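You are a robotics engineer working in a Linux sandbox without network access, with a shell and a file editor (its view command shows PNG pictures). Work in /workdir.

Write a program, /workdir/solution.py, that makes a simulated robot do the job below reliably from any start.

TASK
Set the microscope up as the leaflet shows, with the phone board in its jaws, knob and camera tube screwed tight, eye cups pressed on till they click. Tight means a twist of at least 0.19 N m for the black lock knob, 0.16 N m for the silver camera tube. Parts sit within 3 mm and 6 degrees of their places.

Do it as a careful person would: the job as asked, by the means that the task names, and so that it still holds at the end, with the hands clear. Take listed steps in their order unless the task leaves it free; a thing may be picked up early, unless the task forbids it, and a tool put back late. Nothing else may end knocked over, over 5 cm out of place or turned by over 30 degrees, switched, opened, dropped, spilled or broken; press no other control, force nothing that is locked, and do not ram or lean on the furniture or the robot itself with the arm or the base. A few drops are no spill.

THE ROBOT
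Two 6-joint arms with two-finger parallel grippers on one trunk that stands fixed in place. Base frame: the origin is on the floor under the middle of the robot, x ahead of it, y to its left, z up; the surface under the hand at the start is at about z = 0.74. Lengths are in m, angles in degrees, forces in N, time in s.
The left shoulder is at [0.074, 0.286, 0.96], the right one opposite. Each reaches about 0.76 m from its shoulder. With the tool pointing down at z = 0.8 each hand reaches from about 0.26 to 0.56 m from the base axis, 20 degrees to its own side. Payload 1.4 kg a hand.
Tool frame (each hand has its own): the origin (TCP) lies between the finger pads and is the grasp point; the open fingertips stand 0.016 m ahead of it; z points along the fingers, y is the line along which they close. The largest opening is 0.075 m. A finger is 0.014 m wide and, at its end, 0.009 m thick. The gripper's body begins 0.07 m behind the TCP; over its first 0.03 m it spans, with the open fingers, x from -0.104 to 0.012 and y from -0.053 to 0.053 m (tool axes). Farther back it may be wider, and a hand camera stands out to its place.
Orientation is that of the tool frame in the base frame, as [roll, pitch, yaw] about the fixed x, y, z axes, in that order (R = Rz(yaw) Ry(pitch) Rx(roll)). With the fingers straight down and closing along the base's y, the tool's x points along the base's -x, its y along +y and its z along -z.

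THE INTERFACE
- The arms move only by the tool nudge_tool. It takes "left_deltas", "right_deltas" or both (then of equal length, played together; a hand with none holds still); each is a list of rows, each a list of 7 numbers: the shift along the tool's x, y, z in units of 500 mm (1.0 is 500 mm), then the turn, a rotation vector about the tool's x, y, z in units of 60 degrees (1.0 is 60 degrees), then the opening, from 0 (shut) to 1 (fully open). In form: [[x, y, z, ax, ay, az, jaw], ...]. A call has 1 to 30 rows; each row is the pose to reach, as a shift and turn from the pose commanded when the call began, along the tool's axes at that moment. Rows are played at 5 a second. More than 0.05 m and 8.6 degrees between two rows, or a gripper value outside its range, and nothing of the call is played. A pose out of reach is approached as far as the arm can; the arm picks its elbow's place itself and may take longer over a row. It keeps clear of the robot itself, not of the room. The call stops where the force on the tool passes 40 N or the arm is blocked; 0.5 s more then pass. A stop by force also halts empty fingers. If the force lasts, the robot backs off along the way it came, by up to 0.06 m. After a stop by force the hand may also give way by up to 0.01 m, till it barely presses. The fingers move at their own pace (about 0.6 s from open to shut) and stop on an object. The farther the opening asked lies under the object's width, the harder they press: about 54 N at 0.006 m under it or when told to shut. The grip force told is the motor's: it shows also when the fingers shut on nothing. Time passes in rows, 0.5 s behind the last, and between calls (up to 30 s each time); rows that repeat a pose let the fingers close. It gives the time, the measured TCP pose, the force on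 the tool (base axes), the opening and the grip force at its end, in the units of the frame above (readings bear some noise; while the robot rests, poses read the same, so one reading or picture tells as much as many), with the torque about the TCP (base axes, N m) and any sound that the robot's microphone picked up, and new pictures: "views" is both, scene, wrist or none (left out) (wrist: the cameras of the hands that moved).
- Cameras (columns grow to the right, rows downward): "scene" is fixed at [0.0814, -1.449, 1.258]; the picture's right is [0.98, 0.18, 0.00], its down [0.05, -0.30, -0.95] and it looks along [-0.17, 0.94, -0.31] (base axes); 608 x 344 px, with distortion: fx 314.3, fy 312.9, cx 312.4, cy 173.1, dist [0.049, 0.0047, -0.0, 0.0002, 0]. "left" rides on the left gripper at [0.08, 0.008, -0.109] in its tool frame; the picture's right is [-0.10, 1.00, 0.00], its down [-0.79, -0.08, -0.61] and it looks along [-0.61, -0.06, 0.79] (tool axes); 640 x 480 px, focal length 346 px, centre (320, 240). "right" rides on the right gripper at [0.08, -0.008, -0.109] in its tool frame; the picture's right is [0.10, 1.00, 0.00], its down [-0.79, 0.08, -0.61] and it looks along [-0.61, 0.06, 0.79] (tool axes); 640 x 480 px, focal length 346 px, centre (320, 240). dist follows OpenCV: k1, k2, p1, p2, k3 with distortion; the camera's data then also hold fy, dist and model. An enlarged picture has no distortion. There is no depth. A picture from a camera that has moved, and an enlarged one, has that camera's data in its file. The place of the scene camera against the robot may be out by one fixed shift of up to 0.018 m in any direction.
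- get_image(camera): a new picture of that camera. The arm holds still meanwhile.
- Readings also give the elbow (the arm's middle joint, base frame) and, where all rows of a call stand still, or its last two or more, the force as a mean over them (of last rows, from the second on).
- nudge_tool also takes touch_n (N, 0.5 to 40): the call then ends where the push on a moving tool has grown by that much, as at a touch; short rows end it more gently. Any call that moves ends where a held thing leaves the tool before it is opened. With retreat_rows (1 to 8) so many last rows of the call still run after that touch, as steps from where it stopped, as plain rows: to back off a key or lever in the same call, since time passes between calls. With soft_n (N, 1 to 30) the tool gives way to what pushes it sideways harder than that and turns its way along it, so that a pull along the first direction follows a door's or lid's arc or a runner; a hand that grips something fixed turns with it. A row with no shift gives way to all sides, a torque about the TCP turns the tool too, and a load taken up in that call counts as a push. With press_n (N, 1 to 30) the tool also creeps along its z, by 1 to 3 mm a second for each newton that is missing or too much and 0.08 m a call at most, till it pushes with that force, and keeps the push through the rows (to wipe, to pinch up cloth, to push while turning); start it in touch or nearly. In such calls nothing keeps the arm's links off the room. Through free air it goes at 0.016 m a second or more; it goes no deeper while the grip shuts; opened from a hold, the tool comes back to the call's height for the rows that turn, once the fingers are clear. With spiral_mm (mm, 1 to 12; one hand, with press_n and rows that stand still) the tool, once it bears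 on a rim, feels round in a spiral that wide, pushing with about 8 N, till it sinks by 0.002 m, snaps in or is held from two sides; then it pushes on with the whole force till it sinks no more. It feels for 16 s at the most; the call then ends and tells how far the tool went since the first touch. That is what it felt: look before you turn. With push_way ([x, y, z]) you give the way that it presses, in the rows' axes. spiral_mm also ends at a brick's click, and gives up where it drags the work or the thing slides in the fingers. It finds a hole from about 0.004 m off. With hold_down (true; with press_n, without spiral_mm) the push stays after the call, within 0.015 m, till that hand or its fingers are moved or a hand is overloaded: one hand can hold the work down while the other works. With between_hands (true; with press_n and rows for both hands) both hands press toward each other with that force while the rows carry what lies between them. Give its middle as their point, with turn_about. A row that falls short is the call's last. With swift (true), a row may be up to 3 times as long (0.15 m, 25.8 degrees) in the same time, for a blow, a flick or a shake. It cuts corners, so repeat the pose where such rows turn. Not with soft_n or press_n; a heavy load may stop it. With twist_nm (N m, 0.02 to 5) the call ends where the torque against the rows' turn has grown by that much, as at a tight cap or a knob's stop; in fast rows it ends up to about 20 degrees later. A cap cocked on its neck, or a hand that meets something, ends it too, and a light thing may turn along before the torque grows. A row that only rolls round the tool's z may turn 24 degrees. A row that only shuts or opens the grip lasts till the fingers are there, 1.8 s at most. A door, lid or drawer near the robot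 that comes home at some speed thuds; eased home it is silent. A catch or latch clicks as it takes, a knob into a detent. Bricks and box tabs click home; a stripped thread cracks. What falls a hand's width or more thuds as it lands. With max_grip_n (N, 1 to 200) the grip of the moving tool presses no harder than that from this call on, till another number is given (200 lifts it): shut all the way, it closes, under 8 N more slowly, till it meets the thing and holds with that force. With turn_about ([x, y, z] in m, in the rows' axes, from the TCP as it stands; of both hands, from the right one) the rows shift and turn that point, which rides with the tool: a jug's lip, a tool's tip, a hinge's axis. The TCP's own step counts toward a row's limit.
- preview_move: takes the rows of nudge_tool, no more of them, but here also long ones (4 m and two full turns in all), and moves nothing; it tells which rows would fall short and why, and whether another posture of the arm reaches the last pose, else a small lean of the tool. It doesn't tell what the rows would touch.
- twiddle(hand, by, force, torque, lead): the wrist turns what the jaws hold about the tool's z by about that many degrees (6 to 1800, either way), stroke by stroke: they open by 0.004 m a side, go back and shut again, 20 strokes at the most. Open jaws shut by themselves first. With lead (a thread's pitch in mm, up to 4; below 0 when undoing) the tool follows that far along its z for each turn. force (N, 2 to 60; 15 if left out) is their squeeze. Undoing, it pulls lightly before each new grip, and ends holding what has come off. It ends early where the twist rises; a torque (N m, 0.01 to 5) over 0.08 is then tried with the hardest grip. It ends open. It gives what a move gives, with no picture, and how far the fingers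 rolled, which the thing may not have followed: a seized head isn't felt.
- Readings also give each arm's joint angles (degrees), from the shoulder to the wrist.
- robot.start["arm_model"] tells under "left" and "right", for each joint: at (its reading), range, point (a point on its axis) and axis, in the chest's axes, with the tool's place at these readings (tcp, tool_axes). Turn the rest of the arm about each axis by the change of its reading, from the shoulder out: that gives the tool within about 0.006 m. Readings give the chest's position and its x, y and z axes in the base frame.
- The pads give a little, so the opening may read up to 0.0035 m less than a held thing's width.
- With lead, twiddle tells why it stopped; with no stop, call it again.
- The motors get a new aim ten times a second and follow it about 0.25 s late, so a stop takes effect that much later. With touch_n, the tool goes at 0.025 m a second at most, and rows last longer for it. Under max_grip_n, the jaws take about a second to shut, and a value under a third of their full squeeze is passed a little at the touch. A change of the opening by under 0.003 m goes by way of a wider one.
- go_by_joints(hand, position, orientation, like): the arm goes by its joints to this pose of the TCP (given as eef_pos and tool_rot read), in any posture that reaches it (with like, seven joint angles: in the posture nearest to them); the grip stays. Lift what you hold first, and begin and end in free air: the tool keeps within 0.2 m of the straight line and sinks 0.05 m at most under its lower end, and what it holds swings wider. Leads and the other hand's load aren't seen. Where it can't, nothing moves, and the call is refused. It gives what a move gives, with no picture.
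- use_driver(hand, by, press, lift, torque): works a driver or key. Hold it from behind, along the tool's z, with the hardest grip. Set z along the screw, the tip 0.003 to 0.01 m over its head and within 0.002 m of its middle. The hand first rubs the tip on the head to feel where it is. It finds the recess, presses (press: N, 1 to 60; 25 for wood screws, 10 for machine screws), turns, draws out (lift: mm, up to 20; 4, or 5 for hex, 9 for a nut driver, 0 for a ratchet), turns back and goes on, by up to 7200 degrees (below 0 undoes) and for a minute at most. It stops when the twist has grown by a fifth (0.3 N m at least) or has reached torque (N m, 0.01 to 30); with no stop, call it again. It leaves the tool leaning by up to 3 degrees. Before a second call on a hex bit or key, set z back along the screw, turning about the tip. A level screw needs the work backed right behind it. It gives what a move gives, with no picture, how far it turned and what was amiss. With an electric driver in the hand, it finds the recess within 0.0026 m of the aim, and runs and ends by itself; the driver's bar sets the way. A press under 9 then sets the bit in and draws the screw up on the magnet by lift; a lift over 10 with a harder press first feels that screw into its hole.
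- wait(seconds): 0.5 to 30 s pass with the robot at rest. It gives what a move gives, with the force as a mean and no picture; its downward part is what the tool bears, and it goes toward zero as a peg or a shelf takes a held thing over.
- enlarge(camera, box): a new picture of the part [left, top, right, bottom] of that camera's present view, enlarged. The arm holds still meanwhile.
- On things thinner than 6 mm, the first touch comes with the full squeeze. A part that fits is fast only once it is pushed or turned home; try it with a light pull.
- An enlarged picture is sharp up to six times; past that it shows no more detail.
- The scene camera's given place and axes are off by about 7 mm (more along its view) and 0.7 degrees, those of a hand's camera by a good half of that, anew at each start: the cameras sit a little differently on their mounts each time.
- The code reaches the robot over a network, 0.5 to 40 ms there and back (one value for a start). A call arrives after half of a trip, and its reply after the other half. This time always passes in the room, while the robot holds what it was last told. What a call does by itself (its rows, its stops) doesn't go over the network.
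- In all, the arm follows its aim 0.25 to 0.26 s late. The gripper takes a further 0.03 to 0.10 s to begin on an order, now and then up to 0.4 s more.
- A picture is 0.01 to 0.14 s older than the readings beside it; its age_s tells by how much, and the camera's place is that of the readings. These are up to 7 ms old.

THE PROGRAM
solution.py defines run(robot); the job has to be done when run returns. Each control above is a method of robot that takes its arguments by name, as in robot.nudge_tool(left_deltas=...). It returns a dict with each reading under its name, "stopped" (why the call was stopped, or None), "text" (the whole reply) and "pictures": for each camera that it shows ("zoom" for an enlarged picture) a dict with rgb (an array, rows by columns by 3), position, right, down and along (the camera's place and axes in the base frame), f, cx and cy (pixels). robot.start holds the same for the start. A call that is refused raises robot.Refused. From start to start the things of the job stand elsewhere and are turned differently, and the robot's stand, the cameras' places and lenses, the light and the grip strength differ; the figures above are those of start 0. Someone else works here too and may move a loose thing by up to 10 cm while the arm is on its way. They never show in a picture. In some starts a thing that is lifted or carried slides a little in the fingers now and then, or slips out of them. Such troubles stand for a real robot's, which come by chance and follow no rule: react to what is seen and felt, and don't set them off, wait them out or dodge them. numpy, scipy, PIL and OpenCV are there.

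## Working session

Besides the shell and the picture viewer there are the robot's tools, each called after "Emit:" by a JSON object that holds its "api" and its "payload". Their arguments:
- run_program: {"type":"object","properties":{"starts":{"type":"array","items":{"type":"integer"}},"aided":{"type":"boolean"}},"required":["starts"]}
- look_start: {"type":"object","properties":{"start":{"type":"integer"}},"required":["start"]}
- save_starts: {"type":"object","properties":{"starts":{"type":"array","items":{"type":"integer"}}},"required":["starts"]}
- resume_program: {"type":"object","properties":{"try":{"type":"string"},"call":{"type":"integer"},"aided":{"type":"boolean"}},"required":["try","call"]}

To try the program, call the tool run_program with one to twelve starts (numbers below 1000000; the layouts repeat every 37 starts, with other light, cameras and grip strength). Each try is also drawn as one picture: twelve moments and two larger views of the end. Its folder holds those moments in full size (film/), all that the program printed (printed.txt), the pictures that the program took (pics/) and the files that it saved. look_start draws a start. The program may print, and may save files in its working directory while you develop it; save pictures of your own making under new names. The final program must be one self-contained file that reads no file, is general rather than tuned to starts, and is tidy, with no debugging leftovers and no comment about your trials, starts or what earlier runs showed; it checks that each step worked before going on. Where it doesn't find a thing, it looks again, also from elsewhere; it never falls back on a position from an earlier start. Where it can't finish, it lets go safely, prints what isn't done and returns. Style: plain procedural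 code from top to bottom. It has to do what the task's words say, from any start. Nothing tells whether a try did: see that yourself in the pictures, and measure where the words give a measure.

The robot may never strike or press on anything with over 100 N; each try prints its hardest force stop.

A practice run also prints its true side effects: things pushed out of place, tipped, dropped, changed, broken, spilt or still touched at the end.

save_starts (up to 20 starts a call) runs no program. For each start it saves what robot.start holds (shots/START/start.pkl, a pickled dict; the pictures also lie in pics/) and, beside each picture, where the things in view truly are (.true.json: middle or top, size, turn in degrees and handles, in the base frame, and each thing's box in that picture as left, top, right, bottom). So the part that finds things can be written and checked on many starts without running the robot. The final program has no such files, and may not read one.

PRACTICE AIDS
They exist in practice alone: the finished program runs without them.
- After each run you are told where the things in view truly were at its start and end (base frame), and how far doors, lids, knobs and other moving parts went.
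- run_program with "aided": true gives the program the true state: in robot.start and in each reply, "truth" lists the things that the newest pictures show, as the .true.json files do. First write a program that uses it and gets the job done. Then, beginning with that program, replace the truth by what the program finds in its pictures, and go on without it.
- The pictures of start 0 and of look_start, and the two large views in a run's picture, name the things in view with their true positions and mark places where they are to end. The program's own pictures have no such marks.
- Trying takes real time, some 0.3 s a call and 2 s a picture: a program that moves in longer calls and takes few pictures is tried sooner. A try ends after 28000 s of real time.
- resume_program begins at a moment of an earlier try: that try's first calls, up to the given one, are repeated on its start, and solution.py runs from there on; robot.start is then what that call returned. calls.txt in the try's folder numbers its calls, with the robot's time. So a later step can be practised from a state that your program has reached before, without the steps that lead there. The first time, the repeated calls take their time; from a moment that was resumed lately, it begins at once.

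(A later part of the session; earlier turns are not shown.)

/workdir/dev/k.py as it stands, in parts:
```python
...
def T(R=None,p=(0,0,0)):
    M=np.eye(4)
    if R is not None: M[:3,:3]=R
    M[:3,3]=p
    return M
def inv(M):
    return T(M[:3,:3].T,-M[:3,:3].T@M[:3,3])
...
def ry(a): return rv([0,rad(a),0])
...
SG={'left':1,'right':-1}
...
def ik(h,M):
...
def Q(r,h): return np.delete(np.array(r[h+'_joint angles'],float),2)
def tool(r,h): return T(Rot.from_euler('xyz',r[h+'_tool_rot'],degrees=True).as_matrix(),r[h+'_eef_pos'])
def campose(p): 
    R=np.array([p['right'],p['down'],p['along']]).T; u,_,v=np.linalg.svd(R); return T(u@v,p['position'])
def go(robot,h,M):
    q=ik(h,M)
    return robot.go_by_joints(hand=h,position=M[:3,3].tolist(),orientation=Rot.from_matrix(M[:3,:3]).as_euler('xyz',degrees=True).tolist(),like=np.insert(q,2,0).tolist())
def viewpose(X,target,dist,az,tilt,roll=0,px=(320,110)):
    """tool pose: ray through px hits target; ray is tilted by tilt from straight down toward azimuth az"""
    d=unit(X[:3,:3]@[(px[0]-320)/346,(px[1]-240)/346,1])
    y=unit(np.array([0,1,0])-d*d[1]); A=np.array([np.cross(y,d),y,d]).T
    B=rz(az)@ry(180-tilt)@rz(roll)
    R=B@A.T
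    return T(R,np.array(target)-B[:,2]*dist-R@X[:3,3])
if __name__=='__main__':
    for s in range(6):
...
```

View /workdir/tmp/a.png

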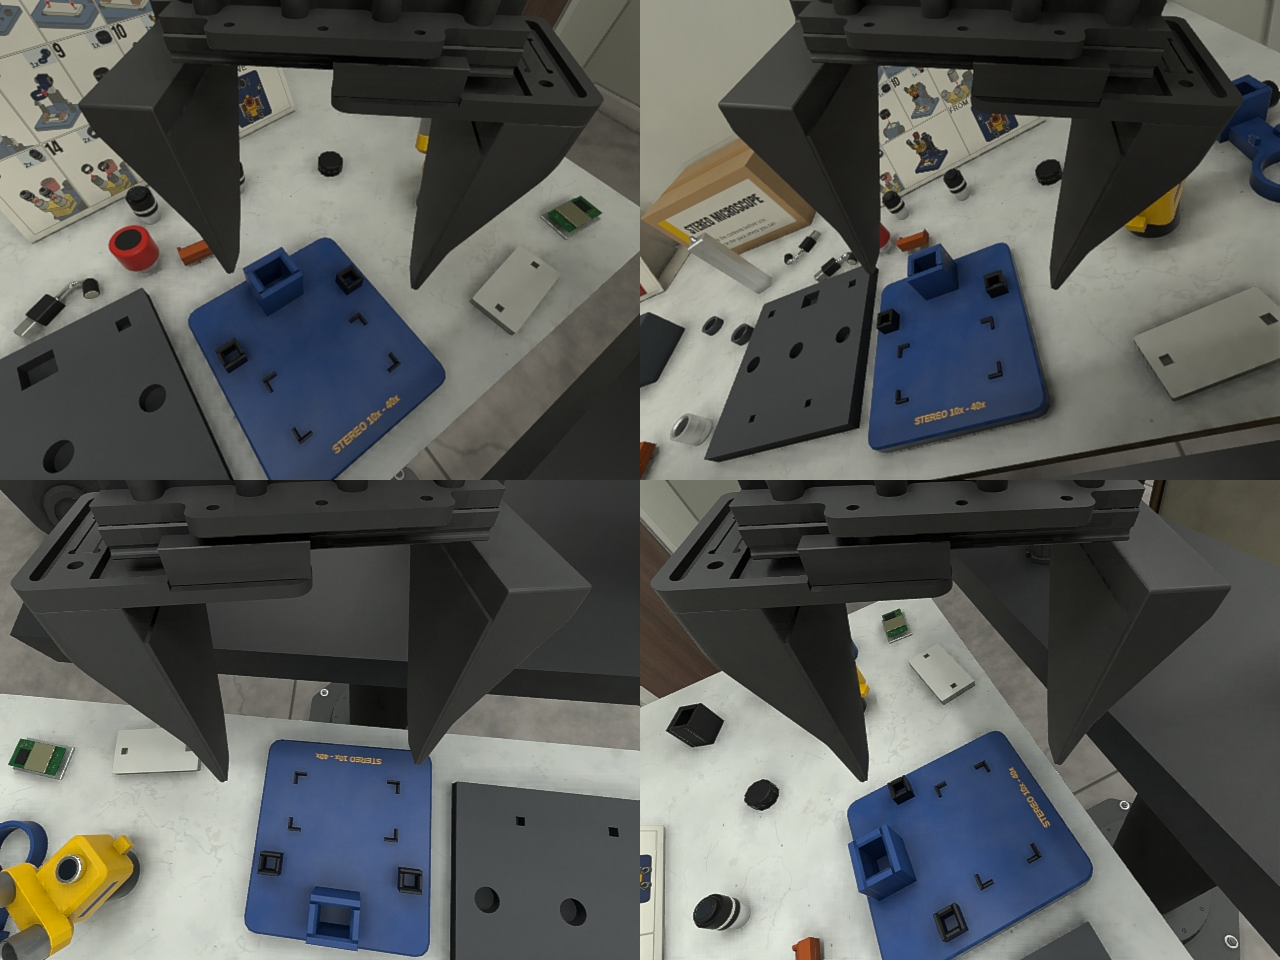

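```bash
cd /workdir && cat > solution.py <<'EOF'
import sys; sys.path.insert(0,'/workdir/dev')
from k import *
def run(robot):
    st=robot.start; log=[]
    X={h:inv(tool(st,h))@campose(st['pictures'][h]) for h in SG}
    th=list(st['truth'])
    if abs(th[0]['centre'][0]-.329)<.002: th.append(dict(name='silver camera tube',centre=[0.3,0.336,0.757],size=[.034]*3,yaw=0,tilt=0))
    rng=np.random.default_rng(1)
    park={'left':T(ry(150),(.25,.5,1.1)),'right':T(ry(150),(.25,-.5,1.1))}
    go(robot,'left',park['left'])
    for h in ['right','left']:
        seen=set()
        for t in th:
            c=np.array(t['centre'])
            if (c[1]<0)!=(h=='right') or t['name'] in seen: continue
            seen.add(t['name'])
            big=t['name'] in('microscope base','binocular body','blue focus arm','spot lamp')
            used=[]
            for tilt in ([3,35,35,62,62,62] if big else [3,40,65]):
                best=None
                for k in range(400):
                    az=rng.uniform(-180,180); dist=rng.uniform(.22,.36)
                    M=viewpose(X[h],c,dist,az,tilt+rng.uniform(-3,3),rng.uniform(-60,60) if tilt>10 else rng.uniform(-180,180),(320,110))
                    q=ik(h,M); C=M@X[h]
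                    if q is None or M[2,3]<.92 or C[2,3]<.89 or abs(q[4]-90)>60 or q[1]<-60 or q[2]>160 or C[0,3]<.12 or C[0,3]>.62 or M[0,3]>.62: continue
                    s=min([abs((az-u+180)%360-180) for u in used]+[90])-dist*200
                    if best is None or s>best[0]: best=(s,M,az,dist)
                if best is None: continue
                _,M,az,dist=best
                if tilt>10: used.append(az)
                try: r=go(robot,h,M); r=robot.wait(seconds=.5)
                except robot.Refused as e: continue
                p=robot.get_image(camera=h)['pictures'][h]
                x=(inv(campose(p))@[*c,1])[:3]; u=x[:2]/x[2]*346+[320,240]
                hh=max(42,(np.linalg.norm(t['size'])*.42+.018)/x[2]*346); hh=int(min(hh,150)/3)*3; w=hh*4//3
                l=int(np.clip(u[0]-w,0,640-2*w)); tp=int(np.clip(u[1]-hh,0,480-2*hh))
                z=robot.enlarge(camera=h,box=[l,tp,l+2*w,tp+2*hh])['pictures']['zoom']
                log.append(dict(h=h,t=t,q=Q(r,h),tool=tool(r,h),p=p,z=z))
        go(robot,h,park[h])
    pickle.dump(log,open('log.pkl','wb'))
EOF
```

```text
(no output)
```

Emit:
{"api": "run_program", "payload": {"starts": [2,6], "aided": true}}

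```text
start 2: the program ran to its end; ended at 115 s after 165 calls; force stops 0; side effects: none; picture: runs/007_start2/film.png
truly, at the start (base frame, m): microscope base middle [0.329, -0.06, 0.773], turned -89.0 degrees; white stage plate middle [0.253, -0.302, 0.745], turned -82.0 degrees; brown board jaw middle [0.275, 0.428, 0.753], turned -88.0 degrees; spot lamp middle [0.517, 0.141, 0.749], turned 64.0 degrees; brown board jaw middle [0.5, -0.012, 0.753], turned 176.0 degrees; spot lamp middle [0.613, 0.25, 0.749], turned -90.0 degrees; green phone board middle [0.278, -0.457, 0.754], turned -95.0 degrees; square column middle [0.554, 0.327, 0.817], turned -69.0 degrees; black spacer sleeve middle [0.628, -0.408, 0.764], turned 68.0 degrees; blue focus arm middle [0.437, -0.448, 0.765], turned -91.0 degrees; binocular body middle [0.401, -0.315, 0.802], turned 53.0 degrees; eyepiece middle [0.59, 0.019, 0.766], turned 22.0 degrees; eyepiece middle [0.574, -0.096, 0.766], turned 102.0 degrees; red eyepiece camera middle [0.524, 0.048, 0.768], turned -7.0 degrees; black lock knob middle [0.539, -0.233, 0.749], turned 39.0 degrees; rubber eye cup middle [0.495, 0.425, 0.747], turned -98.0 degrees
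truly, at the end (base frame, m): microscope base middle [0.329, -0.06, 0.773], turned -89.0 degrees; white stage plate middle [0.253, -0.302, 0.745], turned -82.0 degrees; brown board jaw middle [0.275, 0.428, 0.753], turned -88.0 degrees; spot lamp middle [0.517, 0.141, 0.749], turned 64.0 degrees; brown board jaw middle [0.5, -0.012, 0.753], turned 176.0 degrees; spot lamp middle [0.613, 0.25, 0.749], turned -90.0 degrees; green phone board middle [0.278, -0.457, 0.754], turned -95.0 degrees; square column middle [0.554, 0.327, 0.817], turned -69.0 degrees; black spacer sleeve middle [0.628, -0.408, 0.764], turned 68.0 degrees; blue focus arm middle [0.437, -0.448, 0.765], turned -91.0 degrees; binocular body middle [0.401, -0.315, 0.802], turned 53.0 degrees; eyepiece middle [0.59, 0.019, 0.766], turned 22.0 degrees; eyepiece middle [0.574, -0.096, 0.766], turned 102.0 degrees; red eyepiece camera middle [0.524, 0.048, 0.768], turned -7.0 degrees; black lock knob middle [0.539, -0.233, 0.749], turned 39.0 degrees; rubber eye cup middle [0.495, 0.425, 0.747], turned -98.0 degrees

start 6: the program ran to its end; ended at 107 s after 148 calls; force stops 0; side effects: none; picture: runs/007_start6/film.png
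truly, at the start (base frame, m): microscope base middle [0.271, -0.123, 0.773], turned -93.0 degrees; white stage plate middle [0.215, -0.298, 0.745], turned -94.0 degrees; spot lamp middle [0.391, 0.021, 0.749], turned -66.0 degrees; spot lamp middle [0.495, -0.114, 0.749], turned 64.0 degrees; green phone board middle [0.296, -0.378, 0.754], turned -96.0 degrees; square column middle [0.214, 0.353, 0.817], turned -25.0 degrees; black spacer sleeve middle [0.572, -0.45, 0.764], turned 86.0 degrees; blue focus arm middle [0.36, -0.499, 0.765], turned -81.0 degrees; binocular body middle [0.407, -0.362, 0.802], turned -63.0 degrees; eyepiece middle [0.233, 0.015, 0.766], turned -110.0 degrees; eyepiece middle [0.513, 0.381, 0.766], turned -47.0 degrees; red eyepiece camera middle [0.517, 0.272, 0.768], turned 66.0 degrees; black lock knob middle [0.549, -0.357, 0.749], turned -89.0 degrees; rubber eye cup middle [0.508, 0.163, 0.747], turned -153.0 degrees; rubber eye cup middle [0.315, 0.397, 0.747], turned 133.0 degrees; silver camera tube middle [0.404, 0.37, 0.757], turned 132.0 degrees
truly, at the end (base frame, m): microscope base middle [0.271, -0.123, 0.773], turned -93.0 degrees; white stage plate middle [0.215, -0.298, 0.745], turned -94.0 degrees; brown board jaw middle [0.206, 0.42, 0.753], turned 51.0 degrees; spot lamp middle [0.391, 0.021, 0.749], turned -66.0 degrees; brown board jaw middle [0.251, 0.297, 0.753], turned 99.0 degrees; spot lamp middle [0.495, -0.114, 0.749], turned 64.0 degrees; green phone board middle [0.296, -0.378, 0.754], turned -96.0 degrees; square column middle [0.214, 0.353, 0.817], turned -25.0 degrees; black spacer sleeve middle [0.572, -0.45, 0.764], turned 86.0 degrees; blue focus arm middle [0.36, -0.499, 0.765], turned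 -81.0 degrees; binocular body middle [0.407, -0.362, 0.802], turned -63.0 degrees; eyepiece middle [0.233, 0.015, 0.766], turned -110.0 degrees; eyepiece middle [0.513, 0.381, 0.766], turned -47.0 degrees; red eyepiece camera middle [0.517, 0.272, 0.768], turned 66.0 degrees; black lock knob middle [0.549, -0.357, 0.749], turned -89.0 degrees; rubber eye cup middle [0.508, 0.163, 0.747], turned -153.0 degrees
```

```bash
cd /workdir && cat > dev/sheet.py <<'EOF'
import sys; sys.path.insert(0,'/workdir/dev')
from k import *
def load():
    L=[]
    for s in (2,6):
        for e in pickle.load(open(f'/workdir/runs/007_start{s}/log.pkl','rb')): e['s']=s; L.append(e)
    return L
def sheet(ims,cols,w=480,name='tmp/a.png',gam=.65):
    out=[]
    for lab,im in ims:
        im=cv2.resize(im,(w,w*3//4),interpolation=cv2.INTER_AREA)
        im=(255*(im/255.)**gam).astype(np.uint8)[:,:,::-1].copy()
        cv2.putText(im,str(lab),(2,14),0,.5,(0,0,255),1); out.append(im)
    while len(out)%cols: out.append(out[0]*0)
    cv2.imwrite('/workdir/'+name,np.vstack([np.hstack(out[i:i+cols]) for i in range(0,len(out),cols)]))
if __name__=='__main__':
    L=load()
    if len(sys.argv)==1:
        from collections import defaultdict
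        D=defaultdict(list)
        for i,e in enumerate(L): D[e['t']['name']].append(i)
        print(dict(D))
    else: sheet([(i,L[int(i)]['z']['rgb'][::-1,::-1]) for i in sys.argv[3:]],int(sys.argv[1]),int(sys.argv[2]))
EOF
python3 dev/sheet.py
```

```text
{'microscope base': [0, 1, 2, 3, 40, 41, 42, 43], 'white stage plate': [4, 5, 44, 45], 'brown board jaw': [6, 7, 24, 25], 'green phone board': [8, 9, 49, 50], 'black spacer sleeve': [10, 11, 51, 52], 'blue focus arm': [12, 13, 14, 53, 54, 55], 'binocular body': [15, 16, 17, 18, 19, 56, 57, 58, 59, 60], 'eyepiece': [20, 21, 32, 33, 68, 69], 'black lock knob': [22, 23, 61, 62], 'spot lamp': [26, 27, 28, 46, 47, 48, 63, 64, 65], 'square column': [29, 30, 31, 66, 67], 'red eyepiece camera': [34, 35, 70, 71], 'rubber eye cup': [36, 37, 72, 73], 'silver camera tube': [38, 39, 74, 75]}
```

```bash
cd /workdir && python3 dev/sheet.py 3 600 0 1 42 12 14 54 16 17 58
```

```text
(no output)
```

View /workdir/tmp/a.png

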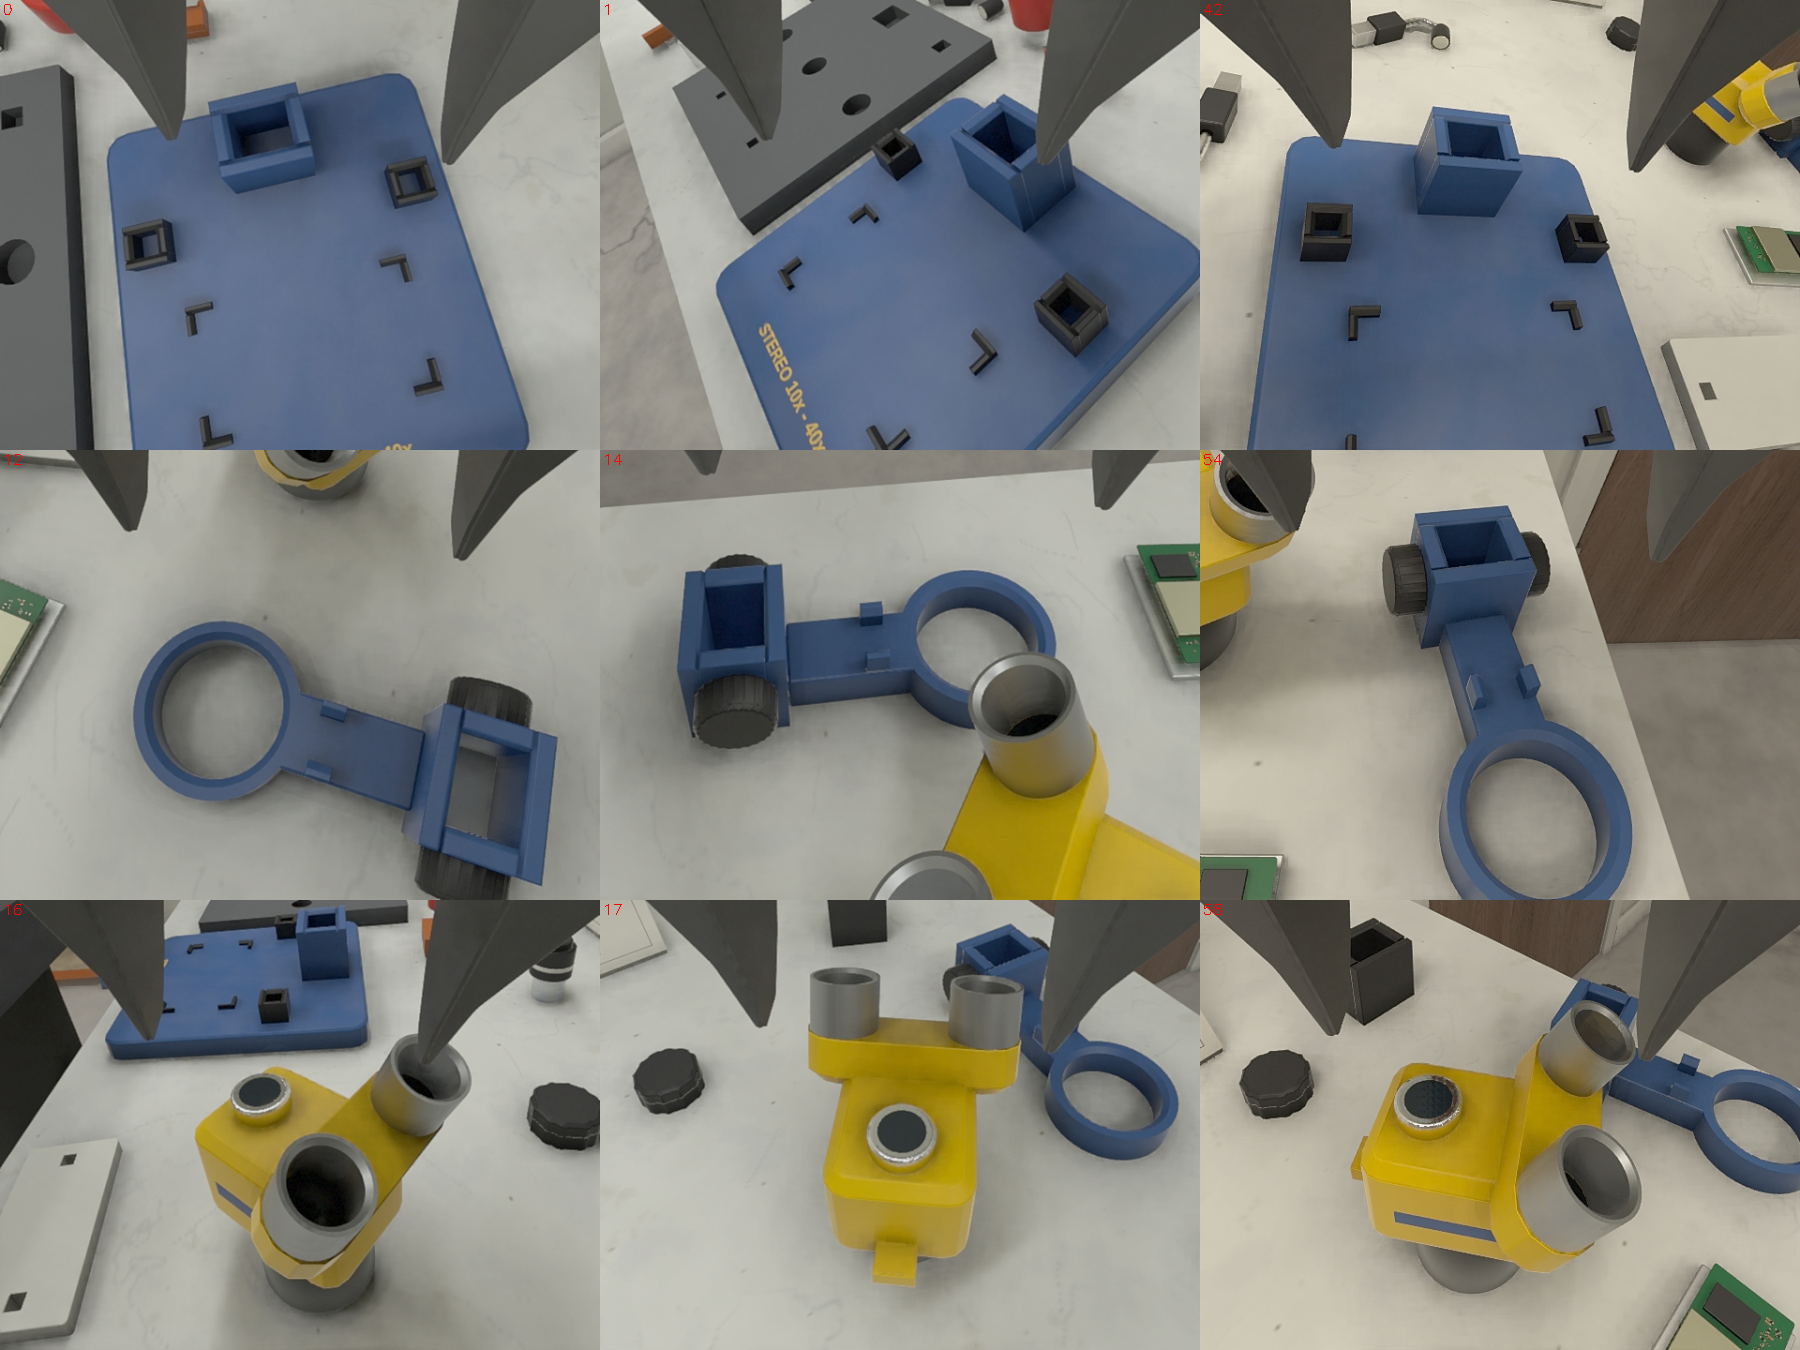

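```bash
cd /workdir && python3 dev/sheet.py 5 384 4 45 6 7 25 8 50 10 52 20 33 69 22 62 26 28 47 48 30 31 34 71 36 73 38 75 66 24 65 21
```

```text
(no output)
```

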